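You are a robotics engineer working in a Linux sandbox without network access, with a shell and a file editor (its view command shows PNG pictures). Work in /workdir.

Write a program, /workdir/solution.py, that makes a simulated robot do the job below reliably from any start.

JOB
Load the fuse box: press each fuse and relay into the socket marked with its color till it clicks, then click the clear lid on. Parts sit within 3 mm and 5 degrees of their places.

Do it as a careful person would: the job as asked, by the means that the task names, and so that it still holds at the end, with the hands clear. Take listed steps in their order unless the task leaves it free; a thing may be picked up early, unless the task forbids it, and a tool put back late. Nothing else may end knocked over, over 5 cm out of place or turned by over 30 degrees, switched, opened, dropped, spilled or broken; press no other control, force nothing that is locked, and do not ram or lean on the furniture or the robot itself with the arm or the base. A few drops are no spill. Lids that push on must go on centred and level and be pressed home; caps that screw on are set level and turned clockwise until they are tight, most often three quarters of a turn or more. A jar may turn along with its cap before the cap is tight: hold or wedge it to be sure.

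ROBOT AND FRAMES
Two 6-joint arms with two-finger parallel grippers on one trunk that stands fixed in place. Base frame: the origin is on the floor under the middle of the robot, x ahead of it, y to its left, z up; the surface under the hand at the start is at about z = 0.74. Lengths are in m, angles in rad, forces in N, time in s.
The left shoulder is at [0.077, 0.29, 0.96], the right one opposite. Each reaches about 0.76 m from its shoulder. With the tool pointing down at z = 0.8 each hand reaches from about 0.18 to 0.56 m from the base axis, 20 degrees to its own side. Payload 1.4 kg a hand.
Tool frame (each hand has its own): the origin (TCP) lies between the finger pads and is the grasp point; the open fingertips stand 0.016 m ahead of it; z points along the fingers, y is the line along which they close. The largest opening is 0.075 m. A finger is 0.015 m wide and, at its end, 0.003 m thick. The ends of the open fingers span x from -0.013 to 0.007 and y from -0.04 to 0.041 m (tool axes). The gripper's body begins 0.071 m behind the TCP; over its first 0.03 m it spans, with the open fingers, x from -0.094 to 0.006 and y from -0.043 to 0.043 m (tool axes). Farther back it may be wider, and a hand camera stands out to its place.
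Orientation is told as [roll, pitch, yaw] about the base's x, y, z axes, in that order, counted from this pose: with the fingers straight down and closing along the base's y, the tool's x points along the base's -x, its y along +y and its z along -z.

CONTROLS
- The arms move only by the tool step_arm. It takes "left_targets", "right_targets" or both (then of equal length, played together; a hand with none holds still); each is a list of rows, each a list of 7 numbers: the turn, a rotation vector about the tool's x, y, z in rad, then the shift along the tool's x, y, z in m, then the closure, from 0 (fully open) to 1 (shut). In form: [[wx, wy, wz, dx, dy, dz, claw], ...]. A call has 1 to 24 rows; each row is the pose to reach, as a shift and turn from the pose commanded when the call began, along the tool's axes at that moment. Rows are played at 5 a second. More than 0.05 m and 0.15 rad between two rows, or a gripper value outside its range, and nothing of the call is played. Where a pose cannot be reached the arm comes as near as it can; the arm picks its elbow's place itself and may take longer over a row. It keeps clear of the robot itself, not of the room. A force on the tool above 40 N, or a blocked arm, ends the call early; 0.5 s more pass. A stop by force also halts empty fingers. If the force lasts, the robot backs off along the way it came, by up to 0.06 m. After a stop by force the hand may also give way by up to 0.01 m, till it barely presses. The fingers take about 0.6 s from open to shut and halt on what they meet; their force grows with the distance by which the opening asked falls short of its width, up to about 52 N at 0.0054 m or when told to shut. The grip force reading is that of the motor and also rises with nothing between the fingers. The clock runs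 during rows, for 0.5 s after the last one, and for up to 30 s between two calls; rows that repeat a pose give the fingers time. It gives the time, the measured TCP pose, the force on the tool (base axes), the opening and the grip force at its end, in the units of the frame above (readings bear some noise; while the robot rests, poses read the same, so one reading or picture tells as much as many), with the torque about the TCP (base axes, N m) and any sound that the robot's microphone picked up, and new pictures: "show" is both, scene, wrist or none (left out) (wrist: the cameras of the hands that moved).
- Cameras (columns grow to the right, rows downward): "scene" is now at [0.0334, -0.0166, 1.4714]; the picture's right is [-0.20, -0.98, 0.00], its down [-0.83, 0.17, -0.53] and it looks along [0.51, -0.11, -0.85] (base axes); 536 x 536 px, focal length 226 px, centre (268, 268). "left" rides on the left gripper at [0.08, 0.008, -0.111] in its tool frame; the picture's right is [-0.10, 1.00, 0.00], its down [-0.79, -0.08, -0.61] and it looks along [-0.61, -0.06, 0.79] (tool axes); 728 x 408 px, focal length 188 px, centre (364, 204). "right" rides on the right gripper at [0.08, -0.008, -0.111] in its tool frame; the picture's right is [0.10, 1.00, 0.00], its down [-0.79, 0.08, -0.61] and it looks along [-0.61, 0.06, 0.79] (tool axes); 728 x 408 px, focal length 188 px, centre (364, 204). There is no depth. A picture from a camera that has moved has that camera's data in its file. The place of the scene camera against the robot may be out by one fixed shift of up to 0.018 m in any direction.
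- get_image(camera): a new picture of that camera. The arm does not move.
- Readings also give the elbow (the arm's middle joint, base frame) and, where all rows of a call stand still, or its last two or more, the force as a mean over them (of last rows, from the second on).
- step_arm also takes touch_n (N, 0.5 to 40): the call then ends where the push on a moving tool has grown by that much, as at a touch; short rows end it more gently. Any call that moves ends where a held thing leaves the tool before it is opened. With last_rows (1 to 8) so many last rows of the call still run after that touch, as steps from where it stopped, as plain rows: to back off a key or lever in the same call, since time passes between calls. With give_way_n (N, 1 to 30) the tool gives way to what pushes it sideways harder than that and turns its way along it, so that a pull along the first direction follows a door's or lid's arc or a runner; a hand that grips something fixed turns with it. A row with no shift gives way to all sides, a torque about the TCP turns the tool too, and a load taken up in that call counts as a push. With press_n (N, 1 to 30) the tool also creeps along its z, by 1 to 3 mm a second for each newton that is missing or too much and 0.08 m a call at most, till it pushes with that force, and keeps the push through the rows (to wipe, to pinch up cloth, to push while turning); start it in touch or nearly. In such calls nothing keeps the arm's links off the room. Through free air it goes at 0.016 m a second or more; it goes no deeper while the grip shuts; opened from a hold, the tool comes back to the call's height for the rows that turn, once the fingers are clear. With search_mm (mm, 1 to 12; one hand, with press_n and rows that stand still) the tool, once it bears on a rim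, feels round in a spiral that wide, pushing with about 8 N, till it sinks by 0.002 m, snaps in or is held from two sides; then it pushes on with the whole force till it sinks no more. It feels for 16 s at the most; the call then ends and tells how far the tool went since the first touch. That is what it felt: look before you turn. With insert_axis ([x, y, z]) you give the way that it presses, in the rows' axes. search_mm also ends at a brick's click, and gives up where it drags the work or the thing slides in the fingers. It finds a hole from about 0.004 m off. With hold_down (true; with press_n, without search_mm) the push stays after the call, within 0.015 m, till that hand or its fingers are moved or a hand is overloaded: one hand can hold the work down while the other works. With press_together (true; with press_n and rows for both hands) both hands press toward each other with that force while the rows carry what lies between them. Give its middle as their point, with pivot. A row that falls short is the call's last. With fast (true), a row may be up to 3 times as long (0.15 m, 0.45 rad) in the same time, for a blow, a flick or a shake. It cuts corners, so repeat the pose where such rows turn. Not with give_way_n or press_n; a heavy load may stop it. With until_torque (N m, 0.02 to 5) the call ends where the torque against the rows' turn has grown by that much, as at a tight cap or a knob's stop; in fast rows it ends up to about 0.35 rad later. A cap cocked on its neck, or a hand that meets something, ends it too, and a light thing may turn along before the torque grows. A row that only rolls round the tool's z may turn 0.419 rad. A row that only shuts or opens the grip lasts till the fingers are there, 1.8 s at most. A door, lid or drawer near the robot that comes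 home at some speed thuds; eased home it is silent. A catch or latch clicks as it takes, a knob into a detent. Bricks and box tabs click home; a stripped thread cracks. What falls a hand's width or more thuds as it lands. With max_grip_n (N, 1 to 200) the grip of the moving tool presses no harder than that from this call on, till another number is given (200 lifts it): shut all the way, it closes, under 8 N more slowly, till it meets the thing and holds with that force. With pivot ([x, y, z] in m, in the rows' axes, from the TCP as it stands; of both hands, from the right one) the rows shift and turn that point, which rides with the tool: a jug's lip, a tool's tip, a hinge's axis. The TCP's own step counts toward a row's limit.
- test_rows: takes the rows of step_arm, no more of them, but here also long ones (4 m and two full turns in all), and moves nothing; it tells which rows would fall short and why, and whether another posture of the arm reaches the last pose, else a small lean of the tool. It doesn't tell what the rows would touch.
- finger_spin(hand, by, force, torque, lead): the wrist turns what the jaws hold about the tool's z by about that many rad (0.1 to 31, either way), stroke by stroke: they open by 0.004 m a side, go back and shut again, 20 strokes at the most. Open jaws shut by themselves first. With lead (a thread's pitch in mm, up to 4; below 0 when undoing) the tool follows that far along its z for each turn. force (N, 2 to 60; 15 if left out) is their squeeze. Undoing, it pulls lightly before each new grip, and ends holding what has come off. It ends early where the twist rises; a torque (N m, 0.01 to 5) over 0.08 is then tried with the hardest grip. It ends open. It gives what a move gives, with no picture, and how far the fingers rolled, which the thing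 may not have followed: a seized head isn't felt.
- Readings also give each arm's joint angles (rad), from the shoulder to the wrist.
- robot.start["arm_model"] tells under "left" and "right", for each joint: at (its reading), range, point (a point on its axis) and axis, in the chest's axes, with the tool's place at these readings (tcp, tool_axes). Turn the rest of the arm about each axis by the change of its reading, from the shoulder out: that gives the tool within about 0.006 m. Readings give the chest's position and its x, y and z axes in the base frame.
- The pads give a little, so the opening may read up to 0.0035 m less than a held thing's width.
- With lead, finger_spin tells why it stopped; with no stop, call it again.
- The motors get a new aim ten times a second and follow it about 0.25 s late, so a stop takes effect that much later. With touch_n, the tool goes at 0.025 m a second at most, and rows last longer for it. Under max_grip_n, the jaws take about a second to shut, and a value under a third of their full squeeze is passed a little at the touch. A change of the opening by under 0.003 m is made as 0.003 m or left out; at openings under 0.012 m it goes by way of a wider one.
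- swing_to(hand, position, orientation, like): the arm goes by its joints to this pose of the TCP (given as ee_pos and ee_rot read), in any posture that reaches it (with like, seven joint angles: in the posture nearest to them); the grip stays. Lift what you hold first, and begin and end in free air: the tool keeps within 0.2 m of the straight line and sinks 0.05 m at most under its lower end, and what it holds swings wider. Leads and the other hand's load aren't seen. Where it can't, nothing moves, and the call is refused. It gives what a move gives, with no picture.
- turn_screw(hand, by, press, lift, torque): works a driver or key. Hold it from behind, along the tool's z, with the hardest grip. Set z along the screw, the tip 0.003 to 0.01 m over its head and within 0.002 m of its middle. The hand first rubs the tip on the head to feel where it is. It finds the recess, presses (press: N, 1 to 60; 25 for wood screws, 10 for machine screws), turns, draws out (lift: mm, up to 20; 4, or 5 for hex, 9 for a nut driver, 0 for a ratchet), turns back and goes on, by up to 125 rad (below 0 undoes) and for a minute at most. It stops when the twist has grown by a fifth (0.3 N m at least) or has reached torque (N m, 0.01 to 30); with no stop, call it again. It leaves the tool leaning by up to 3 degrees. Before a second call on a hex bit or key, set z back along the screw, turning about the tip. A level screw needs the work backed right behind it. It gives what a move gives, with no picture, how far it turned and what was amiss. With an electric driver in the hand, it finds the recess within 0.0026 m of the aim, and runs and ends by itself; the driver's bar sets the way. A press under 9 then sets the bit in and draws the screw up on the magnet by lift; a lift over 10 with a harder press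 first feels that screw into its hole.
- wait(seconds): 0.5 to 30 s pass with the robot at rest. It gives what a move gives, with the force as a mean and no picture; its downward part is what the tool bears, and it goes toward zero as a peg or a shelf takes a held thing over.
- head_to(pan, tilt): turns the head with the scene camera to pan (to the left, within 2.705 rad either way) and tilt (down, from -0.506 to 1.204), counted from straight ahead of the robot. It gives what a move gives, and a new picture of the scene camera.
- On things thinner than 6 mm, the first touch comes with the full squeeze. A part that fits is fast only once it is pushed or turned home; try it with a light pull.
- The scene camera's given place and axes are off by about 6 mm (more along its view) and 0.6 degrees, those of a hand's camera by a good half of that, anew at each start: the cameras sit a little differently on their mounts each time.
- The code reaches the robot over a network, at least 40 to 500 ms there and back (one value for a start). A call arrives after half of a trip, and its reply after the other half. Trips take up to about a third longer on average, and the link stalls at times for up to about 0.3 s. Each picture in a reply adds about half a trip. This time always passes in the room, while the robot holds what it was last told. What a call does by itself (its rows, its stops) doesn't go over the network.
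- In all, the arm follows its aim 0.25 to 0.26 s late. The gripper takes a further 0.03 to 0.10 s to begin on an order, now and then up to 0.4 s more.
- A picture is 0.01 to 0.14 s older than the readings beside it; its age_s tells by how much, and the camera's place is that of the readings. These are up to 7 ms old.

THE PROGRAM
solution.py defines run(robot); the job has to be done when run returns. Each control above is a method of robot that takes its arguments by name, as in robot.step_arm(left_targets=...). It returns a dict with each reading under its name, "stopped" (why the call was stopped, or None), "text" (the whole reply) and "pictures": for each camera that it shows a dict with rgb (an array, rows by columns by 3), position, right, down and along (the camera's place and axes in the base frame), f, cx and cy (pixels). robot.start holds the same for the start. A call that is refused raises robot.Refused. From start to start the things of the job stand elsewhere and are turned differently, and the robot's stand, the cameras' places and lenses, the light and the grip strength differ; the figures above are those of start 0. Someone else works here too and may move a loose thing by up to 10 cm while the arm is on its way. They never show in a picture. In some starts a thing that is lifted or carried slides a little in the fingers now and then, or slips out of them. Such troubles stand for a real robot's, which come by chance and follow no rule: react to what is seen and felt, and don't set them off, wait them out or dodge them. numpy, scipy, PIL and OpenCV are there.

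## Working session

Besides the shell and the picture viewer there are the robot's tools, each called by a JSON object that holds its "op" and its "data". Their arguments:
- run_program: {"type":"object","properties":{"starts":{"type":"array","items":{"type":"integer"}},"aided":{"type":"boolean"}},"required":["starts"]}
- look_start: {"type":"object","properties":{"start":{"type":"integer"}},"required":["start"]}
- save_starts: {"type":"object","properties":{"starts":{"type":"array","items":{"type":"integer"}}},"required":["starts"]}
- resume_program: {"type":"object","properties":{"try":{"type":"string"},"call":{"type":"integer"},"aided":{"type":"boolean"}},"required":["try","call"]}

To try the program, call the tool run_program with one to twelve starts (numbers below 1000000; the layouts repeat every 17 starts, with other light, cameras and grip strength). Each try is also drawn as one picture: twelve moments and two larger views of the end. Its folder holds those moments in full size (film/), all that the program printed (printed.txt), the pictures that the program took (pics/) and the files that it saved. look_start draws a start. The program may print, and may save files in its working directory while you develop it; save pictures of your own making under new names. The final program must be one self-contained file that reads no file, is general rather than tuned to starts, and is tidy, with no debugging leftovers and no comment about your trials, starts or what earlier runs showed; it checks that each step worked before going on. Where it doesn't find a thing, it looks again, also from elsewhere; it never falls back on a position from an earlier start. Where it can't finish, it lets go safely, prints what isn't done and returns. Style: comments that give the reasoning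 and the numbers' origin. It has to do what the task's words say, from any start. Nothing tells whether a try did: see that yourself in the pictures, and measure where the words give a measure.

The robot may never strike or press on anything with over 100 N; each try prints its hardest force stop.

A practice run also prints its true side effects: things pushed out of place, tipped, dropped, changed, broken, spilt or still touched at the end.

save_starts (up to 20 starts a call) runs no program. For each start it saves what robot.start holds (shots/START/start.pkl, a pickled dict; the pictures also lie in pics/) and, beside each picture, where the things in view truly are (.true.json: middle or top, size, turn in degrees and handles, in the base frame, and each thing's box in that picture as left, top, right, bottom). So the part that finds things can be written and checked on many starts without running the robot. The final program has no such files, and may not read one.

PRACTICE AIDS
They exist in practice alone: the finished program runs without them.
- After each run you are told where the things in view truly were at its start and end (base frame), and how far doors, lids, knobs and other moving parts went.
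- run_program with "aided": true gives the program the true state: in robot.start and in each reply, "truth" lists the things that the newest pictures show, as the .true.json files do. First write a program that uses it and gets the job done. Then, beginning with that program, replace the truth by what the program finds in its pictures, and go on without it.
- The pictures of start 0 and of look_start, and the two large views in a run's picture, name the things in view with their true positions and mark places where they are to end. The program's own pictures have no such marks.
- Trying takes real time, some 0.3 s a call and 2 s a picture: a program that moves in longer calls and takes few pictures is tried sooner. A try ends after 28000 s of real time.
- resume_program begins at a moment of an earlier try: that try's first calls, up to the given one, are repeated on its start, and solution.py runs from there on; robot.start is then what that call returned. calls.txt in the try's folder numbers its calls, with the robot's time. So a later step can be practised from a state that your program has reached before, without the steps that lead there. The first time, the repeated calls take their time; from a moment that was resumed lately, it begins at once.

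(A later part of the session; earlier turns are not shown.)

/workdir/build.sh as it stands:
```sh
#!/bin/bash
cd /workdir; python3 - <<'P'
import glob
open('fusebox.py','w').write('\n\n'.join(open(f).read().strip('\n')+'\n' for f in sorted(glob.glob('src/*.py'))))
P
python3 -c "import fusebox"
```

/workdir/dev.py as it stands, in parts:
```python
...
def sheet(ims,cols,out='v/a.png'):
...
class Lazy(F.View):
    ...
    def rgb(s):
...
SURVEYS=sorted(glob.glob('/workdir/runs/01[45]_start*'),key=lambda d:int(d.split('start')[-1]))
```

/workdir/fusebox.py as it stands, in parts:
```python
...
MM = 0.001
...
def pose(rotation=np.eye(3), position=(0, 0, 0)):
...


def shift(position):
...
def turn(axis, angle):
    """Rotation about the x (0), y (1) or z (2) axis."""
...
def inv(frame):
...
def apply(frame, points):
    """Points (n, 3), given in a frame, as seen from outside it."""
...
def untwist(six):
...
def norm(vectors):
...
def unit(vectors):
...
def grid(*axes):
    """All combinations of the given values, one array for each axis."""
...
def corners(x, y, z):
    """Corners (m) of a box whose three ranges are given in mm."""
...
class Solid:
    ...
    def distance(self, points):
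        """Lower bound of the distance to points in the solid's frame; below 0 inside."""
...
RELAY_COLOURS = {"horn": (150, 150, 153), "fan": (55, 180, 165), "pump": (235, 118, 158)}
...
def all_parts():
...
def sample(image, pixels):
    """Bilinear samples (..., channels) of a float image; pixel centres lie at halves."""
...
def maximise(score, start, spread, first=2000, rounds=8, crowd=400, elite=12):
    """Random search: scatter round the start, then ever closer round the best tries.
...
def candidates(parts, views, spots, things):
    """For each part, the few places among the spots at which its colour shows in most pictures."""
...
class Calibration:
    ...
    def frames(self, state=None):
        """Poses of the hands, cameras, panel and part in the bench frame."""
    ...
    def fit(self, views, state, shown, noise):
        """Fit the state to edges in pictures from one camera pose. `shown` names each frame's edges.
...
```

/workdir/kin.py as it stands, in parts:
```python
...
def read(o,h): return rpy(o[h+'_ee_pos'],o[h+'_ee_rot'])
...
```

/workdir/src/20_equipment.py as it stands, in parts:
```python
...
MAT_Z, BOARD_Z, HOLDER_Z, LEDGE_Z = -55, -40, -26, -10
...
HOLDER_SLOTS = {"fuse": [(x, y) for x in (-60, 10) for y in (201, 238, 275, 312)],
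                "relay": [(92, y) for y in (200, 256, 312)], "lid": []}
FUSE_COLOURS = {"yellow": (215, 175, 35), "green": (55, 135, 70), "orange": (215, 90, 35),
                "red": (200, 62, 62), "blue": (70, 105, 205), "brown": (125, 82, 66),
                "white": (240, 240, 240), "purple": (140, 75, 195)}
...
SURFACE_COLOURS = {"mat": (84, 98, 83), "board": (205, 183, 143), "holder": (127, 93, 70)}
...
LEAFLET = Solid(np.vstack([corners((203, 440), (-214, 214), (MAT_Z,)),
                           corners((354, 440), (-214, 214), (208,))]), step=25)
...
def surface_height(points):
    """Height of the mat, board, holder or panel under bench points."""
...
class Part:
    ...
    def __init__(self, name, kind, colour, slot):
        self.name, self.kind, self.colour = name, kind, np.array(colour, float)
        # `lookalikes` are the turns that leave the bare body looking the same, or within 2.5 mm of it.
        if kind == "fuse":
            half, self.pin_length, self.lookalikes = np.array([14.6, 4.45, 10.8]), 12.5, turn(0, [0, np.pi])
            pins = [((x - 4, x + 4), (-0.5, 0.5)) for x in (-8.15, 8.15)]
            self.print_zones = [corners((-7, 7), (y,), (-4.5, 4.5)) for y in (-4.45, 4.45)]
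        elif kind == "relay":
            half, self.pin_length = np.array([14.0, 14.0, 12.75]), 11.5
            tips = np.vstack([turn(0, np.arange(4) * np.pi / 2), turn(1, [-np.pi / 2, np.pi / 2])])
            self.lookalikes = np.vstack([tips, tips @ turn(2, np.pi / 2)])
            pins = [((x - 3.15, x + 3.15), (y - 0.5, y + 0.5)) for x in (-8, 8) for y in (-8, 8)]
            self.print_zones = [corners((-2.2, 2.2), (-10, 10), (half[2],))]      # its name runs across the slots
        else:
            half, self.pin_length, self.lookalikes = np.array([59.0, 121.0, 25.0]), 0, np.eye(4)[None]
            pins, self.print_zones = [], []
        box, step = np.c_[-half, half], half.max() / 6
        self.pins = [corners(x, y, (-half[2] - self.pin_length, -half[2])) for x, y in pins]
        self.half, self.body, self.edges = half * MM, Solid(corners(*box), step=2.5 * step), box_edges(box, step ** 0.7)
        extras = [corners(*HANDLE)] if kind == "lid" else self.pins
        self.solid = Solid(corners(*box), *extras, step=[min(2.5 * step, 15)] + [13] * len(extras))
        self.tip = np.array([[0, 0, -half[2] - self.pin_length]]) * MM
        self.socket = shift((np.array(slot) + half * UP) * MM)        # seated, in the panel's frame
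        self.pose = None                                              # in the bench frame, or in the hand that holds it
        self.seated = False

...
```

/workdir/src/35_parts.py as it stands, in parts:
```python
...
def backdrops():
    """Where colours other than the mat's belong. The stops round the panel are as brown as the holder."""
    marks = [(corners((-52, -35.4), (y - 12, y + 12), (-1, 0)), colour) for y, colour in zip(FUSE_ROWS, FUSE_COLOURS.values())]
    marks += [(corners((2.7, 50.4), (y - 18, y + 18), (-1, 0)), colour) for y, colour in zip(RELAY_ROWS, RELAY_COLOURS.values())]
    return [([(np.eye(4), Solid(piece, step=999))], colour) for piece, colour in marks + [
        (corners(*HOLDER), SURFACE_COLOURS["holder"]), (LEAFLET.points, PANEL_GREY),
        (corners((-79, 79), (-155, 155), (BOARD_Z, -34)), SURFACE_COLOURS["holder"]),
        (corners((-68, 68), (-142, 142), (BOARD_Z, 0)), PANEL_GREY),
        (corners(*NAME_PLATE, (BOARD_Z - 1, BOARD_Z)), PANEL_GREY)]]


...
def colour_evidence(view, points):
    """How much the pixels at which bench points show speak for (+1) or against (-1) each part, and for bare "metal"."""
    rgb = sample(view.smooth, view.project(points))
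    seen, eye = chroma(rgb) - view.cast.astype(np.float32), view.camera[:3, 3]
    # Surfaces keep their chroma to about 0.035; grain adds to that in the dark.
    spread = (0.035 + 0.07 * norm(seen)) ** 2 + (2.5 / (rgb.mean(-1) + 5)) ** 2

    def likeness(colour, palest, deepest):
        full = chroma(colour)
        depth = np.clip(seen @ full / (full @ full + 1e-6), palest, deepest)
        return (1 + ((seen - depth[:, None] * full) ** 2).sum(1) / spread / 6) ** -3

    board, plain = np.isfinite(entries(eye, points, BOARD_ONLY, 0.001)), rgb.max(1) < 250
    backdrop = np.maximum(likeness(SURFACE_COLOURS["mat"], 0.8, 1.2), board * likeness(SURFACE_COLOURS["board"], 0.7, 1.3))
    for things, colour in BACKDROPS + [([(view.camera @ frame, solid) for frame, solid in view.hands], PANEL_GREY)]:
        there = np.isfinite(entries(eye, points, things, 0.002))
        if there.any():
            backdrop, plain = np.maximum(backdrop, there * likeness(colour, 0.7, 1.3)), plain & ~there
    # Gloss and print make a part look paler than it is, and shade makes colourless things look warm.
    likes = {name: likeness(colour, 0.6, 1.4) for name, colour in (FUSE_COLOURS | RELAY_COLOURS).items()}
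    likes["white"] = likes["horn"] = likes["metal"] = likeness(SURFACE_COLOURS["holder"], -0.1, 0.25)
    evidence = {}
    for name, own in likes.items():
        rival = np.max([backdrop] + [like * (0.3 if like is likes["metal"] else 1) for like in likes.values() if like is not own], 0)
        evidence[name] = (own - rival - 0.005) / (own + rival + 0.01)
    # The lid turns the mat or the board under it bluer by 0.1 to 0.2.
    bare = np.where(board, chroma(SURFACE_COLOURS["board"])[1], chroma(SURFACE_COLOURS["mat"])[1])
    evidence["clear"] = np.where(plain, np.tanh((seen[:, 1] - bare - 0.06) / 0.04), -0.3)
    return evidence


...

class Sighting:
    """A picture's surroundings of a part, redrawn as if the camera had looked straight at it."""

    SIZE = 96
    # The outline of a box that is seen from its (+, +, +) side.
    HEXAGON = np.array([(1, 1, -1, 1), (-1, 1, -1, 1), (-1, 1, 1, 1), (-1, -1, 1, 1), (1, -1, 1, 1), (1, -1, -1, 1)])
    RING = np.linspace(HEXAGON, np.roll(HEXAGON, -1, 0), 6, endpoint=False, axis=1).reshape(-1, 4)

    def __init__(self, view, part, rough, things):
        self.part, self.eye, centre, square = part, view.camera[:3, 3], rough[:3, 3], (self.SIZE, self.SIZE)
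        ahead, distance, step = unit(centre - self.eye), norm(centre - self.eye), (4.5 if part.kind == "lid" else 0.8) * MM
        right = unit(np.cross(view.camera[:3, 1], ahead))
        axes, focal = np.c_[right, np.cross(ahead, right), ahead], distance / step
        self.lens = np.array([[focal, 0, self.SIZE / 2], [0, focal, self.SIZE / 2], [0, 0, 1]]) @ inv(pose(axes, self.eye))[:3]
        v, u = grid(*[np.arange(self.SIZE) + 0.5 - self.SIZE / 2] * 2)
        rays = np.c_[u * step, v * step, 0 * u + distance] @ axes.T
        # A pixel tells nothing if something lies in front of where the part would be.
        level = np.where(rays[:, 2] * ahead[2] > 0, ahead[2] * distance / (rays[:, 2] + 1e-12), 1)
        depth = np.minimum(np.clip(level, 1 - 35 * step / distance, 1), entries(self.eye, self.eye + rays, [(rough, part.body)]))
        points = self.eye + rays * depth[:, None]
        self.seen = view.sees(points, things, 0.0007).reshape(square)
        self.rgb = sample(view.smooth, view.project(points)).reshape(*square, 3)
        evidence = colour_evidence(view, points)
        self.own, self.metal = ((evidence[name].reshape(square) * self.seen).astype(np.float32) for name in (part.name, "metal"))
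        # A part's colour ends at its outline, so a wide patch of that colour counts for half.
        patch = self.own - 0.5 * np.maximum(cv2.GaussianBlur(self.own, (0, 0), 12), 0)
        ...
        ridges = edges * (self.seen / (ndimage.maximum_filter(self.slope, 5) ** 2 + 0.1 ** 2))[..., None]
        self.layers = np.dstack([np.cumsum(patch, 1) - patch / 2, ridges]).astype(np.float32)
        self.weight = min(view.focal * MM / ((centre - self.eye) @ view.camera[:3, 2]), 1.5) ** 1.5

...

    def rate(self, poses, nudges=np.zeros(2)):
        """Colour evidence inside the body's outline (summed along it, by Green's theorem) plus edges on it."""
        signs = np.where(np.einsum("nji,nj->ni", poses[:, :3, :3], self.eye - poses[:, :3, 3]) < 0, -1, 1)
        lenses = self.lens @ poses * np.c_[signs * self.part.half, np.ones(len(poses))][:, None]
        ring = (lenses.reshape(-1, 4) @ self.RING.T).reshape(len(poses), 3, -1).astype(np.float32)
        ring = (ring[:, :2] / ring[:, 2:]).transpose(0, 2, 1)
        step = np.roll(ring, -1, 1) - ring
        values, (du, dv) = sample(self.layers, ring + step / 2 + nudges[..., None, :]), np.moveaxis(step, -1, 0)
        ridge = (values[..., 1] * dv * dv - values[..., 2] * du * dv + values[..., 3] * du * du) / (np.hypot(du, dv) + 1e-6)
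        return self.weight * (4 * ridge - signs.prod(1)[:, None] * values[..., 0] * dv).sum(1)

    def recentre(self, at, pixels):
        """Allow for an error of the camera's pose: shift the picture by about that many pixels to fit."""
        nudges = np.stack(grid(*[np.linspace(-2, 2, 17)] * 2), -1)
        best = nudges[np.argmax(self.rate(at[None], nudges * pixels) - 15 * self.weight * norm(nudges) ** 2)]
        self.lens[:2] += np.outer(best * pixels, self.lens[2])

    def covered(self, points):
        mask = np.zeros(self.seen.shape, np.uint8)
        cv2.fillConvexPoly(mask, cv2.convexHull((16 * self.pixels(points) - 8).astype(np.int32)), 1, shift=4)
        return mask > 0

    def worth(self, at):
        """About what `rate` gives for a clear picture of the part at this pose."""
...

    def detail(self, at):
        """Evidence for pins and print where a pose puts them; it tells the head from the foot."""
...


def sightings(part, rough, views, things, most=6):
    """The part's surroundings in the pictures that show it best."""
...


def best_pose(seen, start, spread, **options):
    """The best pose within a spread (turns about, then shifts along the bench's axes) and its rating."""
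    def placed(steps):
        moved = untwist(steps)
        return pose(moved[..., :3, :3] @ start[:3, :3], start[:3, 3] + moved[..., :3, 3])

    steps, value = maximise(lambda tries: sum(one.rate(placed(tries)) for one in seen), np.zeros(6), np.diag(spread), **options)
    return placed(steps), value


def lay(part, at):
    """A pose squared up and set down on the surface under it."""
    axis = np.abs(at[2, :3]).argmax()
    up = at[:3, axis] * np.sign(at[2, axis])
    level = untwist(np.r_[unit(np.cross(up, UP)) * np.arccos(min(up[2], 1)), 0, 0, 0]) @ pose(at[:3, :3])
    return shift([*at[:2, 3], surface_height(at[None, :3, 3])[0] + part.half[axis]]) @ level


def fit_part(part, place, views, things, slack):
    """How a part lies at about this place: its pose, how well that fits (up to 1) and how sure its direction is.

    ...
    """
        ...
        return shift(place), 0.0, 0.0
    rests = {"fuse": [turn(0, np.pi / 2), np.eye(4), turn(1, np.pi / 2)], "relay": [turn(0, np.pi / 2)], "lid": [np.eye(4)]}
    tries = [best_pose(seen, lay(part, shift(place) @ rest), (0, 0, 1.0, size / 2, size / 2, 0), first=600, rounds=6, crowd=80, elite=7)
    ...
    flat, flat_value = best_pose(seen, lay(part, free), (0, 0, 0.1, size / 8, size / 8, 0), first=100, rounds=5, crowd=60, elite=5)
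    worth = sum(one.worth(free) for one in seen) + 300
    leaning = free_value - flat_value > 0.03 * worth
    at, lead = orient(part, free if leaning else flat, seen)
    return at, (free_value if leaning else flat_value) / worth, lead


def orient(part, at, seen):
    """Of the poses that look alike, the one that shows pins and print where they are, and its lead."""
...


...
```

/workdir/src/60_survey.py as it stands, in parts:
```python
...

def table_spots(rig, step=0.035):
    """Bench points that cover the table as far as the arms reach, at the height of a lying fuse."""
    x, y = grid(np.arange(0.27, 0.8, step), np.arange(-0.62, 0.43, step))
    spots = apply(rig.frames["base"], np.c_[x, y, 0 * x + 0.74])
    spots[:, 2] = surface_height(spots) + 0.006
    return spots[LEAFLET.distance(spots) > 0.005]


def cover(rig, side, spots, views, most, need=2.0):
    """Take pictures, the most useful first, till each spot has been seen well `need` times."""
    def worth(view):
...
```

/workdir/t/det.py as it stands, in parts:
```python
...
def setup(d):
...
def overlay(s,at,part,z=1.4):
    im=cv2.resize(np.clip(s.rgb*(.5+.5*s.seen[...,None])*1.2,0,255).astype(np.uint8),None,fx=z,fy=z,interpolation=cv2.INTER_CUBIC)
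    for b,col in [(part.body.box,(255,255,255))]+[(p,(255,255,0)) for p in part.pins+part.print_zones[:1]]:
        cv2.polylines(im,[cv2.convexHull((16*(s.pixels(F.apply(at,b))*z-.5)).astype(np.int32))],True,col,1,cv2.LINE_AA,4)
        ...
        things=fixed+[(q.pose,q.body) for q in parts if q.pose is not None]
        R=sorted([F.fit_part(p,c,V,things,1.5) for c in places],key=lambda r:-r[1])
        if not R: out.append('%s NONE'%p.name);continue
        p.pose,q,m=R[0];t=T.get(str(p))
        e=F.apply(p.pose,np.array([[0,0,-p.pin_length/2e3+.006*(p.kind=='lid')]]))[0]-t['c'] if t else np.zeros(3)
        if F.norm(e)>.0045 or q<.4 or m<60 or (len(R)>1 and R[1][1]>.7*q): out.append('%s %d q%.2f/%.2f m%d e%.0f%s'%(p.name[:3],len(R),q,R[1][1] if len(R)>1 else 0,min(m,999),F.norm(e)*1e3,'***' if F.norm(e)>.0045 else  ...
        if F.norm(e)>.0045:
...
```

View /workdir/v/d0.png

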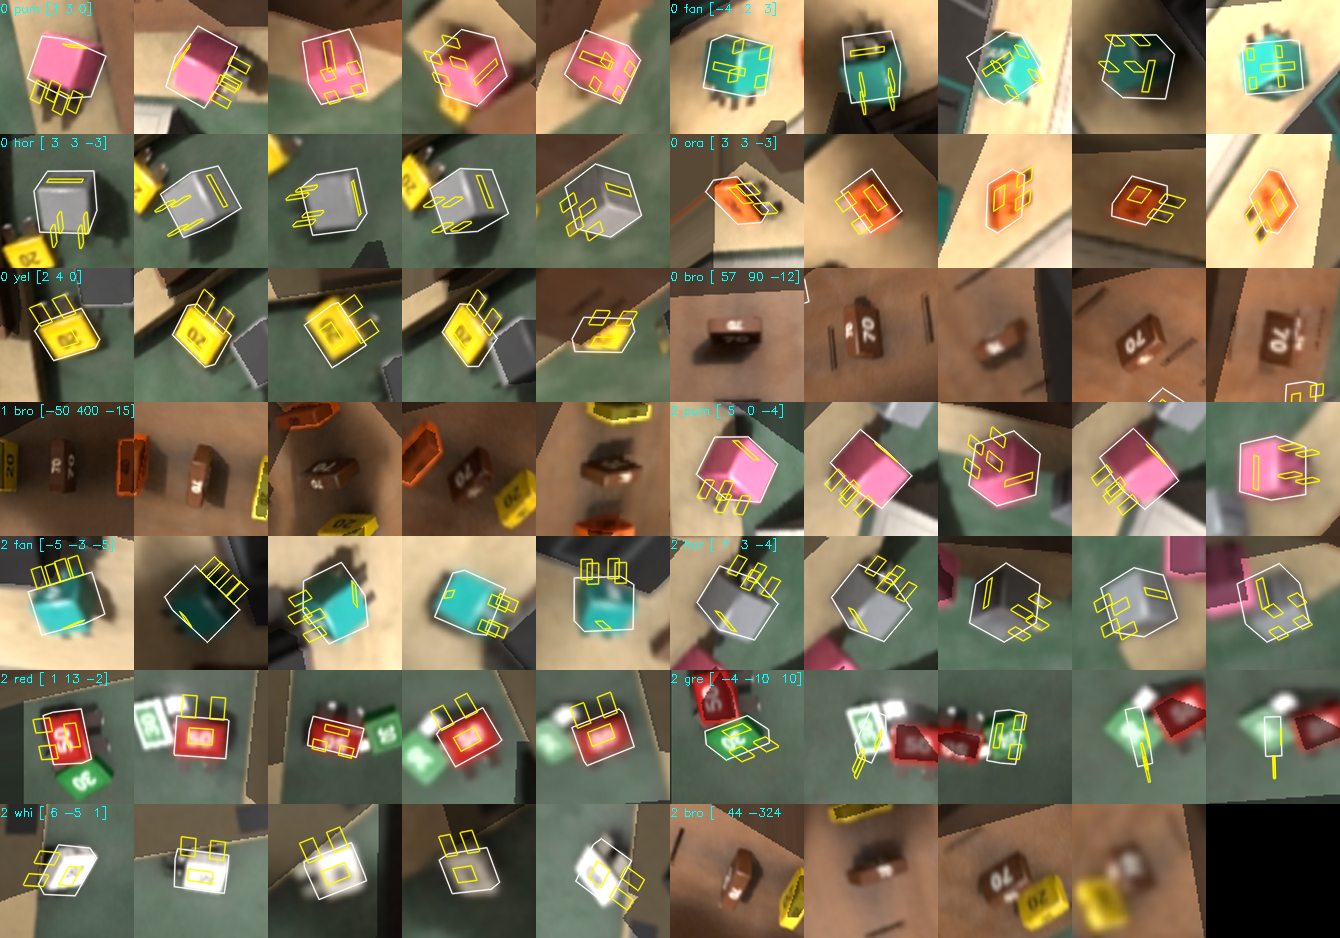

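```bash
cd /workdir; python3 - <<'E'
s=open('src/20_equipment.py').read()
s=s.replace('''self.print_zones = [corners((-7, 7), (y,), (-4.5, 4.5)) for y in (-4.45, 4.45)]''',
'''self.prints = [(corners((-7, 7), (y,), (-4.5, 4.5)), corners((-12.5, 12.5), (y,), (-8.5, 8.5))) for y in (-4.45, 4.45)]''')
s=s.replace('''self.print_zones = [corners((-2.2, 2.2), (-10, 10), (half[2],))]      # its name runs across the slots''',
'''self.prints = [(corners((-2.5, 2.5), (-10, 10), (half[2],)), corners((-10, 10), (-10, 10), (half[2],)))]''')
s=s.replace("pins, self.print_zones = [], []","pins, self.prints = [], []")
s=s.replace('''within 2.5 mm of it.
''','''within 2.5 mm of it.
        # `prints` pair each printed zone with the face round it; a relay's name runs across the slots.
        self.ink = -1 if name in ("yellow", "orange", "white", "horn", "pump") else 1
''')
open('src/20_equipment.py','w').write(s)
s=open('src/35_parts.py').read()
old=s[s.index('    def detail(self'):s.index('def sightings(')]
new='''    def printed(self, at):
        """Evidence for the print where a pose puts it: it is lighter or darker than the rest of its face."""
        total, bright = 0.0, np.log(self.rgb + 12).mean(2)
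        for zone, face in self.part.prints:
            middle = apply(at, zone).mean(0)
            inside, around = (self.covered(apply(at, points)) & self.seen for points in (zone, face))
            if unit(self.eye - middle) @ unit(middle - at[:3, 3]) > 0.3 and min(inside.sum(), (around & ~inside).sum()) > 15:
                contrast = self.part.ink * (bright[inside].mean() - bright[around & ~inside].mean())
                total += inside.sum() * (np.clip(contrast / 0.15, 0, 1) - 0.4)
        return self.weight * total

    def pinned(self, at):
        """Evidence for the pins where a pose puts them: colourless, with edges along their sides."""
        part, eye = self.part, apply(inv(at), self.eye[None])[0]
        body, marked = self.covered(apply(at, part.body.box)), np.zeros(self.seen.shape, bool)
        for pin in part.pins:
            marked |= self.covered(apply(at, pin))
        free = self.seen & ~ndimage.binary_dilation(body, iterations=2)
        if eye[2] < -part.half[2]:
            free |= self.seen & ndimage.binary_erosion(body, iterations=2)
        dv, du = np.gradient(cv2.GaussianBlur(marked.astype(np.float32), (0, 0), 0.7))
        ridge = (self.layers[..., 1] * du * du + self.layers[..., 2] * du * dv + self.layers[..., 3] * dv * dv) / (np.hypot(du, dv) + 1e-6)
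        signs = np.tanh(self.slope / 0.25) - 0.4 + np.where(body, 0, 0.4 * self.metal + 0.15)
        return self.weight * np.array([(signs * marked)[free].sum(), 4 * (ridge - 0.2 * np.hypot(du, dv))[free].sum()])

    def detail(self, at):
        return self.printed(at) + self.pinned(at).sum() if self.part.pins else 0.0


'''
s=s.replace(old,new)
s=s.replace('''        (corners((-79, 79), (-155, 155), (BOARD_Z, -34)), SURFACE_COLOURS["holder"]),''','''        (corners((-79, 79), (-155, 155), (BOARD_Z, -34)), FUSE_COLOURS["brown"]),''').replace("The stops round the panel are as brown as the holder.","The stops round the panel are brown.")
old=s[s.index('    rests = {'):s.index('def orient(')]
new='''    slots = [shift([x * MM, y * MM, HOLDER_Z * MM + part.half[2]]) for x, y in HOLDER_SLOTS[part.kind]]
    rests = {"fuse": [turn(0, np.pi / 2), np.eye(4), turn(1, np.pi / 2)], "relay": [turn(0, np.pi / 2)], "lid": [np.eye(4)]}
    tries = [best_pose(seen, lay(part, shift(place) @ rest), (0, 0, 1.0, size / 2, size / 2, 0), first=600, rounds=6, crowd=80, elite=7)
             for rest in rests[part.kind]]
    # A part may lean on an edge or on another part, but that has to fit clearly better.
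    starts = [best_pose(seen, start, np.r_[0.25, 0.25, 0.2, [size / 4] * 3], first=700, rounds=5, crowd=120)
              for start, _ in sorted(tries, key=lambda item: -item[1])[:2]]
    start = max(starts, key=lambda item: item[1])[0]
    seen = sightings(part, start, views, things) or seen
    for one in seen:
        one.recentre(start, slack)
    free, free_value = best_pose(seen, start, np.r_[[0.1] * 3, [size / 8] * 3], first=300, crowd=120)
    flat, flat_value = best_pose(seen, lay(part, free), (0, 0, 0.1, size / 8, size / 8, 0), first=100, rounds=5, crowd=60, elite=5)
    leaning = free_value - flat_value > 0.03 * sum(one.worth(free) for one in seen)
    at, lead = orient(part, free if leaning else flat, seen)
    return at, quality(at, seen), lead


def fit_in_slot(part, slot, views, things, slack):
    """As `fit_part`, for a part that stands in a slot."""
    seen = sightings(part, slot, views, things)
    for one in seen:
        one.recentre(slot, slack)
    return slot, quality(slot, seen), np.inf


def quality(at, seen):
    """Near 1 for a part that shows clearly at this pose, below 0.3 where it is not."""
    return sum(one.rate(at[None])[0] + 2 * one.printed(at) for one in seen) / (sum(one.worth(at) for one in seen) + 300)


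def locate(part, places, views, things, slack):
    """The best fit at any of the places, or in a slot of the holder near one."""
    fits = [(None, 0.0, 0.0)]
    for place in places:
        slots = [shift([x * MM, y * MM, HOLDER_Z * MM + part.half[2]]) for x, y in HOLDER_SLOTS[part.kind]]
        slots = [slot for slot in slots if norm(slot[:2, 3] - place[:2]) < 0.012]
        fits += [fit_in_slot(part, slot, views, things, slack) for slot in slots]
        # A brown fuse is seen so poorly on the brown holder that a free fit could go anywhere.
        if not slots or (part.name != "brown" and fits[-1][1] < 0.5):
            fits.append(fit_part(part, place, views, things, slack))
    return sorted(fits, key=lambda fit: -fit[1])


'''
new=new.split('\n',1)[1]
s=s.replace(old,new)
open('src/35_parts.py','w').write(s)
s=open('src/60_survey.py').read()
old=s[s.index('def table_spots'):s.index('def cover')]
new='''def table_spots(rig, step=0.035):
    """Bench points that cover the table as far as the arms reach, at the height of a lying fuse."""
    x, y = grid(np.arange(-0.24, 0.3, step), np.arange(-0.52, 0.52, step))
    spots = np.c_[x, y, 0 * x]
    spots[:, 2] = surface_height(spots) + 0.006
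    across = apply(inv(rig.frames["base"]), spots)[:, 1]
    return spots[(LEAFLET.distance(spots) > 0.005) & (across > -0.66) & (across < 0.43)]


'''
s=s.replace(old,new)
open('src/60_survey.py','w').write(s)
s=open('t/det.py').read()
s=s.replace("R=sorted([F.fit_part(p,c,V,things,1.5) for c in places],key=lambda r:-r[1])\n        if not R:","R=F.locate(p,places,V,things,1.5)\n        if R[0][0] is None:").replace("part.print_zones[:1]","[z for z,f in part.prints[:1]]")
s=s.replace("if F.norm(e)>.0045 or q<.4 or m<60 or (len(R)>1 and R[1][1]>.7*q)","q2=max([r[1] for r in R[1:] if r[0] is None or F.norm(r[0][:3,3]-p.pose[:3,3])>.025]+[0])\n        if F.norm(e)>.014 or q<.4 or q2>.6*q").replace("R[1][1] if len(R)>1 else 0","q2").replace(">.0045",">.014")
open('t/det.py','w').write(s)
E
./build.sh; ./py t/det.py 0 1 2 3 4 5 6 7 > /tmp/a.txt & ./py t/det.py 9 10 11 12 13 14 15 > /tmp/b.txt; wait; cat /tmp/a.txt /tmp/b.txt
```

```text
0 1 10s fan 2 q0.39/0.00 m99 e2 | whi 4 q0.88/0.71 m999 e1 | bro 12 q0.25/0.20 m999 e106***
1 1 17s hor 4 q0.55/0.51 m253 e2 | whi 4 q1.01/0.69 m416 e2 | bro 10 q0.17/0.13 m999 e0
2 1 14s fan 2 q0.38/0.00 m166 e6 | hor 4 q0.58/0.48 m319 e8 | gre 2 q0.20/0.00 m148 e4 | whi 4 q0.66/0.58 m166 e8 | bro 11 q0.21/0.17 m909 e315***
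3 1 13s hor 5 q0.76/0.49 m999 e0 | ora 2 q0.10/0.00 m238 e3 | bro 11 q0.26/0.16 m8 e223***
4 1 17s hor 4 q0.65/0.60 m38 e391*** | whi 4 q0.93/0.56 m3 e5
5 1 11s hor 4 q0.68/0.44 m13 e398*** | red 2 q0.24/0.00 m61 e1 | ora 3 q0.19/0.00 m287 e1 | bro 11 q0.21/0.17 m897 e159***
6 1 11s pum 3 q0.37/0.00 m107 e2 | hor 4 q0.62/0.57 m425 e2
7 0 10s hor 4 q0.66/0.63 m1 e311*** | bro 11 q0.15/0.15 m999 e0
9 1 14s hor 4 q0.41/0.40 m145 e268*** | bro 11 q0.40/0.19 m999 e2
10 1 13s whi 4 q0.70/0.50 m516 e1 | bro 11 q0.54/0.06 m9 e15***
11 0 10s hor 5 q0.68/0.50 m999 e0 | ora 2 q0.32/0.00 m152 e2
12 1 12s hor 4 q0.57/0.52 m290 e2 | whi 6 q0.67/0.57 m260 e294***
13 0 9s hor 4 q0.60/0.58 m120 e314***
14 1 9s hor 5 q0.77/0.56 m999 e0
15 1 14s fan 2 q0.40/0.00 m116 e15*** | hor 4 q0.58/0.51 m220 e0 | whi 4 q1.03/0.76 m183 e1
```

```bash
cd /workdir; cat > t/fp.py <<'E'
from det import *
ims=[]
for a in sys.argv[1:]:
    n,names=a.split(':');d=[d for d in SURVEYS if d.endswith('start'+n)][0]
    L,V,rig,T=setup(d);fixed=[(np.eye(4),F.FIXTURES),(np.eye(4),F.LEAFLET)];P=F.all_parts();spots=F.table_spots(rig,.005)
    lid=P[-1];lid.pose=F.locate(lid,F.candidates([lid],V,spots,[])[0],V,fixed,1.5)[0][0];things=fixed+[(lid.pose,lid.body)]
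    for p in P:
        if p.name[:3] in names.split(','):
            R=F.locate(p,F.candidates([p],V,spots,things[2:])[0],V,things,1.5);c=T[str(p)]['c']
            good=[r for r in R if r[0] is not None and F.norm(r[0][:3,3]-c)<.02][:1];bad=[r for r in R if r[0] is not None and F.norm(r[0][:3,3]-c)>.02][:1]
            for r in (good or [(F.shift(c),0,0)])+(bad or good):
                S=F.sightings(p,r[0],V,things,3);row=[]
                for s in S: row+=[overlay(s,r[0],p,1.1),cv2.resize(((s.own[...,None]+1)*[127,127,127]).astype(np.uint8),(106,106))]
                row=(row+[row[0]*0]*6)[:6];cv2.putText(row[0],'%s %s %.2f'%(n,p.name[:3],r[1]),(0,12),0,.38,(0,255,255),1);cv2.putText(row[0],str((r[0][:3,3]*1e3).astype(int)),(0,100),0,.3,(0,255,255),1);ims+=row
sheet(ims,12)
E
./py t/fp.py 4:hor 5:hor,bro 7:hor 9:hor 12:whi 0:bro,whi 3:ora 2:bro
```

```text
Traceback (most recent call last):
  File "/workdir/t/fp.py", line 14, in <module>
    row=(row+[row[0]*0]*6)[:6];cv2.putText(row[0],'%s %s %.2f'%(n,p.name[:3],r[1]),(0,12),0,.38,(0,255,255),1);cv2.putText(row[0],str((r[0][:3,3]*1e3).astype(int)),(0,100),0,.3,(0,255,255),1);ims+=row
              ~~~^^^
IndexError: list index out of range
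```

View /workdir/v/a.png

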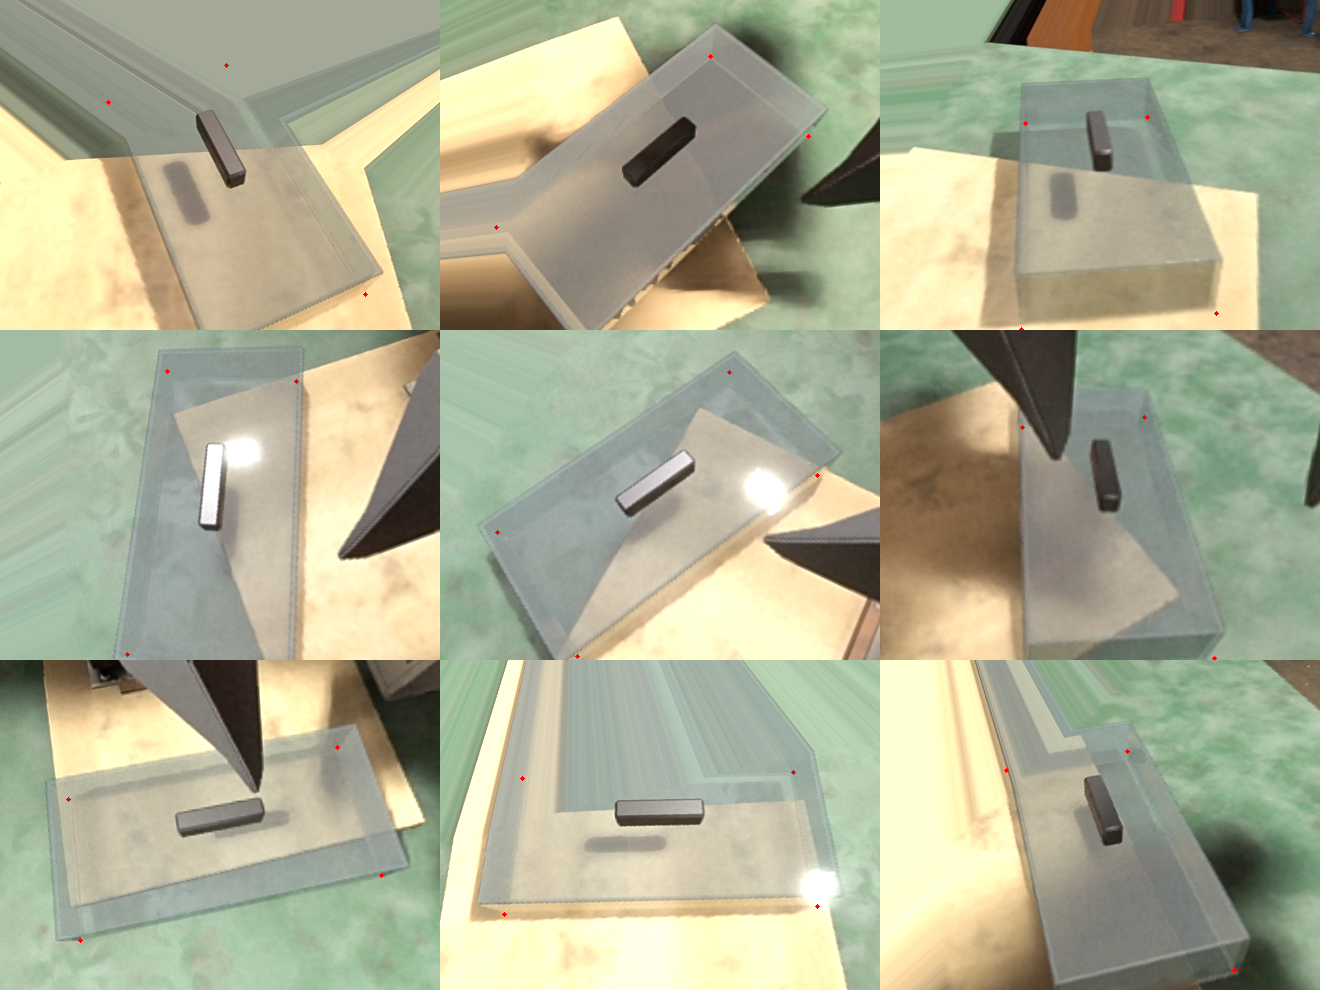

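```bash
cd /workdir; sed -i 's/row=(row+\[row\[0\]\*0\]\*6)/row=(row+[np.zeros((106,106,3),np.uint8) for _ in range(6)])/' t/fp.py; ./py t/fp.py 4:hor 5:hor,bro 7:hor 9:hor 12:whi 0:bro,whi 3:ora 2:bro && echo ok
```

```text
ok
```

View /workdir/v/a.png

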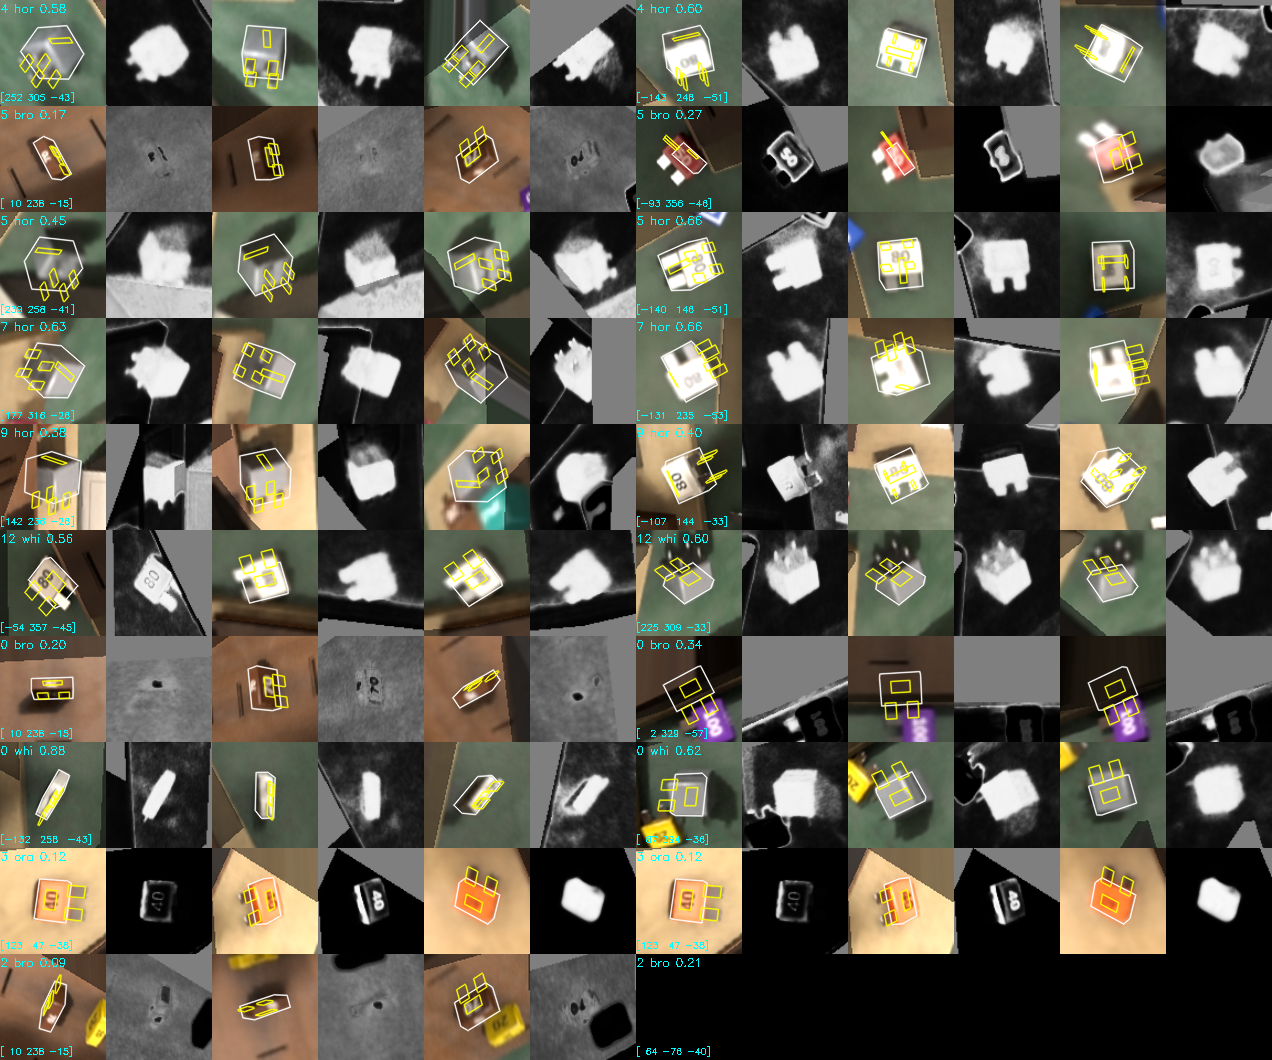

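```bash
cd /workdir; python3 - <<'E'
s=open('src/35_parts.py').read()
s=s.replace('''    # Surfaces keep their chroma to about 0.035; grain adds to that in the dark.
    spread = (0.035 + 0.07 * norm(seen)) ** 2 + (2.5 / (rgb.mean(-1) + 5)) ** 2
''','''    # Surfaces keep their chroma to about 0.035; grain adds to that in the dark, clipping in the glare.
    glare = np.clip((rgb.max(1) - 200) / 45, 0, 1)
    spread = (0.035 + (0.07 + 0.15 * glare ** 4) * norm(seen)) ** 2 + (2.5 / (rgb.mean(-1) + 5)) ** 2
''')
old=s[s.index('    likes = {name'):s.index('    # The lid turns')]
new='''    likes = {name: likeness(colour, 0.6 - 0.2 * glare, 1.4) for name, colour in (FUSE_COLOURS | RELAY_COLOURS).items()}
    likes["brown"] *= 1 - glare
    colourless, evidence = likeness(SURFACE_COLOURS["holder"], -0.1, 0.25), {}
    del likes["white"], likes["horn"]
    for name, own in (likes | {"metal": colourless}).items():
        rival = np.max([backdrop] + [like for like in likes.values() if like is not own], 0)
        evidence[name] = (own - rival) / (own + rival + 0.01)
        if name in likes:
            evidence[name] -= 0.5 * colourless / (colourless + own + rival + 0.01) + 0.01 / (own + rival + colourless + 0.01)
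    evidence["metal"] -= 0.01 / (colourless + rival + 0.01)
    evidence["white"] = np.minimum(evidence["metal"], (rgb.max(1) - 70) / 70)
    evidence["horn"] = np.minimum(evidence["metal"], 1 - 1.3 * glare)
'''
s=s.replace(old,new)
old=s[s.index('    def rate(self'):s.index('    def recentre(')]
new='''    def rate(self, poses, nudges=np.zeros(2)):
        """Colour evidence inside the outlines of the body and of a fuse's blades, plus the edges on them."""
        signs = np.where(np.einsum("nji,nj->ni", poses[:, :3, :3], self.eye - poses[:, :3, 3]) < 0, -1, 1)
        lenses = self.lens @ poses
        body = lenses * np.c_[signs * self.part.half, np.ones(len(poses))][:, None]
        total = self.enclosed(self.layers, body, self.RING[None], -signs.prod(1), nudges)
        if self.part.kind == "fuse":
            total = total + 0.5 * self.enclosed(self.blade_layers, lenses, self.BLADES, -signs[:, 1], nudges)
        return self.weight * total

    @staticmethod
    def enclosed(layers, lenses, rings, sense, nudges):
        """The first layer holds running sums, so a walk round a ring sums what is inside (Green's theorem)."""
        spots = (lenses.reshape(-1, 4) @ rings.reshape(-1, 4).T).reshape(len(lenses), 3, len(rings), -1).astype(np.float32)
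        spots = np.moveaxis(spots[:, :2] / spots[:, 2:], 1, -1)
        step = np.roll(spots, -1, 2) - spots
        values, (du, dv) = sample(layers, spots + step / 2 + nudges[..., None, None, :]), np.moveaxis(step, -1, 0)
        ridge = (values[..., 1] * dv * dv - values[..., 2] * du * dv + values[..., 3] * du * du) / (np.hypot(du, dv) + 1e-6)
        return (4 * ridge + sense[:, None, None] * values[..., 0] * dv).sum((1, 2))

'''
s=s.replace(old,new)
old=s[s.index("    # The outline of a box"):s.index("    def __init__(self, view, part")]
new='''    # The outline of a box that is seen from its (+, +, +) side, and those of a fuse's blades.
    RING = ring([(1, 1, -1), (-1, 1, -1), (-1, 1, 1), (-1, -1, 1), (1, -1, 1), (1, -1, -1)], 6)
    BLADES = np.array([ring(np.array([(x + 4, 0, -23.3), (x - 4, 0, -23.3), (x - 4, 0, -10.8), (x + 4, 0, -10.8)]) * MM, 3)
                       for x in (-8.15, 8.15)])

'''
s=s.replace(old,new)
s=s.replace('class Sighting:','''def ring(polygon, count):
    """Homogeneous points round a polygon, so many to each side."""
    polygon = np.c_[polygon, np.ones(len(polygon))]
    return np.linspace(polygon, np.roll(polygon, -1, 0), count, endpoint=False, axis=1).reshape(-1, 4)


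class Sighting:''')
s=s.replace('''        self.layers = np.dstack([np.cumsum(patch, 1) - patch / 2, ridges]).astype(np.float32)
''','''        self.layers, self.blade_layers = (np.dstack([np.cumsum(layer, 1) - layer / 2, ridges]).astype(np.float32)
                                          for layer in (patch, np.maximum(self.metal, 0)))
''')
old=s[s.index('def best_pose('):s.index('def lay(')]
new='''def best_pose(seen, start, spread, **options):
    """The best resting pose within a spread (turns about, then shifts along the bench's axes) and its rating."""
    worth, box = sum(one.worth(start) for one in seen), seen[0].part.body.box * 0.85

    def placed(steps):
        moved = untwist(steps)
        return pose(moved[..., :3, :3] @ start[:3, :3], start[:3, 3] + moved[..., :3, 3])

    def score(steps):
        poses = placed(steps)
        points = apply(poses, box)
        lowest = (points[..., 2] - surface_height(points)).min(1) / MM
        # The body cannot sink into what it rests on, and it is seldom far above that.
        return sum(one.rate(poses) for one in seen) - worth * (0.06 * np.maximum(-lowest, 0) + 0.015 * np.maximum(lowest - 6, 0))

    steps, value = maximise(score, np.zeros(6), np.diag(spread), **options)
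    return placed(steps), value


'''
s=s.replace(old,new)
s=s.replace('''[turn(0, np.pi / 2), np.eye(4), turn(1, np.pi / 2)], "relay"''','''[turn(0, np.pi / 2), turn(0, np.pi), turn(1, np.pi / 2)], "relay"''').replace("(0, 0, 1.0, size / 2, size / 2, 0), first=600","(0, 0, 2.5, size / 2, size / 2, 0), first=900")
s=s.replace('''    return at, quality(at, seen), lead
''','''    return at, quality(at, seen) + min(0, max(free_value, flat_value) - sum(one.rate(at[None])[0] for one in seen)) / worth, lead
''').replace('''    leaning = free_value - flat_value > 0.03 * sum(one.worth(free) for one in seen)
''','''    worth = sum(one.worth(free) for one in seen) + 300
    leaning = free_value - flat_value > 0.03 * worth
''')
open('src/35_parts.py','w').write(s)
E
./build.sh; ./py t/det.py 0 1 2 3 4 5 6 7 > /tmp/a.txt & ./py t/det.py 9 10 11 12 13 14 15 > /tmp/b.txt; wait; cat /tmp/a.txt /tmp/b.txt
```

```text
0 1 14s fan 2 q0.31/0.00 m68 e4 | whi 4 q0.83/0.66 m999 e2 | bro 12 q0.18/0.00 m999 e0
1 1 14s hor 4 q0.55/0.35 m269 e2 | bro 10 q0.17/0.14 m999 e0
2 1 15s fan 2 q0.35/0.00 m294 e3 | hor 4 q0.56/0.29 m35 e14*** | gre 2 q0.16/0.00 m684 e1 | bro 11 q0.11/0.10 m862 e263***
3 1 15s bro 11 q0.18/0.15 m866 e307***
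4 1 15s pum 2 q0.23/0.00 m272 e3
5 1 12s red 2 q0.36/0.00 m999 e1 | bro 11 q0.26/0.17 m999 e168***
6 0 9s pum 2 q0.35/0.00 m77 e1
7 1 11s bro 11 q0.16/0.15 m999 e379***
9 1 15s 
10 1 14s 
11 1 14s pum 2 q0.35/0.00 m90 e1 | bro 11 q0.38/0.25 m226 e1
12 1 14s fan 2 q0.39/0.00 m52 e10
13 1 11s fan 2 q0.39/0.00 m42 e12
14 0 9s pum 3 q0.59/0.42 m435 e2
15 0 10s fan 2 q0.35/0.00 m99 e11
```

```bash
cd /workdir; python3 - <<'E'
s=open('src/20_equipment.py').read()
s=s.replace('''for y in (-4.45, 4.45)]
''','''for y in (-4.45, 4.45)]
            self.prints.append((corners((-4.5, 4.5), (-2.5, 2.5), (half[2],)), corners((-12.5, 12.5), (-2.5, 2.5), (half[2],))))
''')
open('src/20_equipment.py','w').write(s)
E
./build.sh; cat > t/br.py <<'E'
from det import *
for n in sys.argv[1:]:
    d=[d for d in SURVEYS if d.endswith('start'+n)][0]
    L,V,rig,T=setup(d);fixed=[(np.eye(4),F.FIXTURES),(np.eye(4),F.LEAFLET)];P=F.all_parts();spots=F.table_spots(rig,.005)
    lid=P[-1];lid.pose=F.locate(lid,F.candidates([lid],V,spots,[])[0],V,fixed,1.5)[0][0];things=fixed+[(lid.pose,lid.body)];p=P[5]
    R=F.locate(p,F.candidates([p],V,spots,things[2:])[0],V,things,1.5);c=T[str(p)]['c'];out=[]
    for r in R:
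        if r[0] is None or (r[1]<.03 and F.norm(r[0][:3,3]-c)>.02): continue
        S=F.sightings(p,r[0],V,things);[s.recentre(r[0],1.5) for s in S];w=sum(s.worth(r[0]) for s in S)+300
        out.append('%s q%.2f print%.2f w%d'%('TRUE' if F.norm(r[0][:3,3]-c)<.02 else (r[0][:3,3]*1e3).astype(int),r[1],sum(s.printed(r[0]) for s in S)/w,w))
    print(n,' | '.join(out))
E
./py t/br.py 0 1 2 3 > /tmp/a.txt & ./py t/br.py 5 7 11 9; wait; cat /tmp/a.txt
```

```text
5 [-91 361 -50] q0.27 print0.09 w3004 | TRUE q0.25 print0.10 w3742
7 TRUE q0.23 print0.09 w3881 | [  -6 -143  -30] q0.15 print0.03 w3358
11 TRUE q0.33 print0.06 w3048 | [ 68  45 -23] q0.32 print0.00 w2065 | [ 72 -41 -30] q0.19 print0.00 w2390
9 TRUE q0.43 print0.09 w2411 | [-72  -9 -29] q0.08 print0.02 w4385 | [-74 -19 -30] q0.08 print-0.00 w4006
0 TRUE q0.26 print0.11 w3960
1 TRUE q0.27 print0.09 w4328 | [  9 145 -30] q0.13 print-0.01 w4246 | [  9 148 -29] q0.09 print-0.01 w3778 | [-14 145 -29] q0.07 print-0.03 w4586
2 TRUE q0.18 print0.08 w2646 | [-74  -9 -30] q0.12 print-0.01 w3792
3 TRUE q0.21 print0.09 w3160 | [ 65 -64 -29] q0.18 print0.00 w2369 | [ 64 -72 -28] q0.18 print0.00 w2372
```

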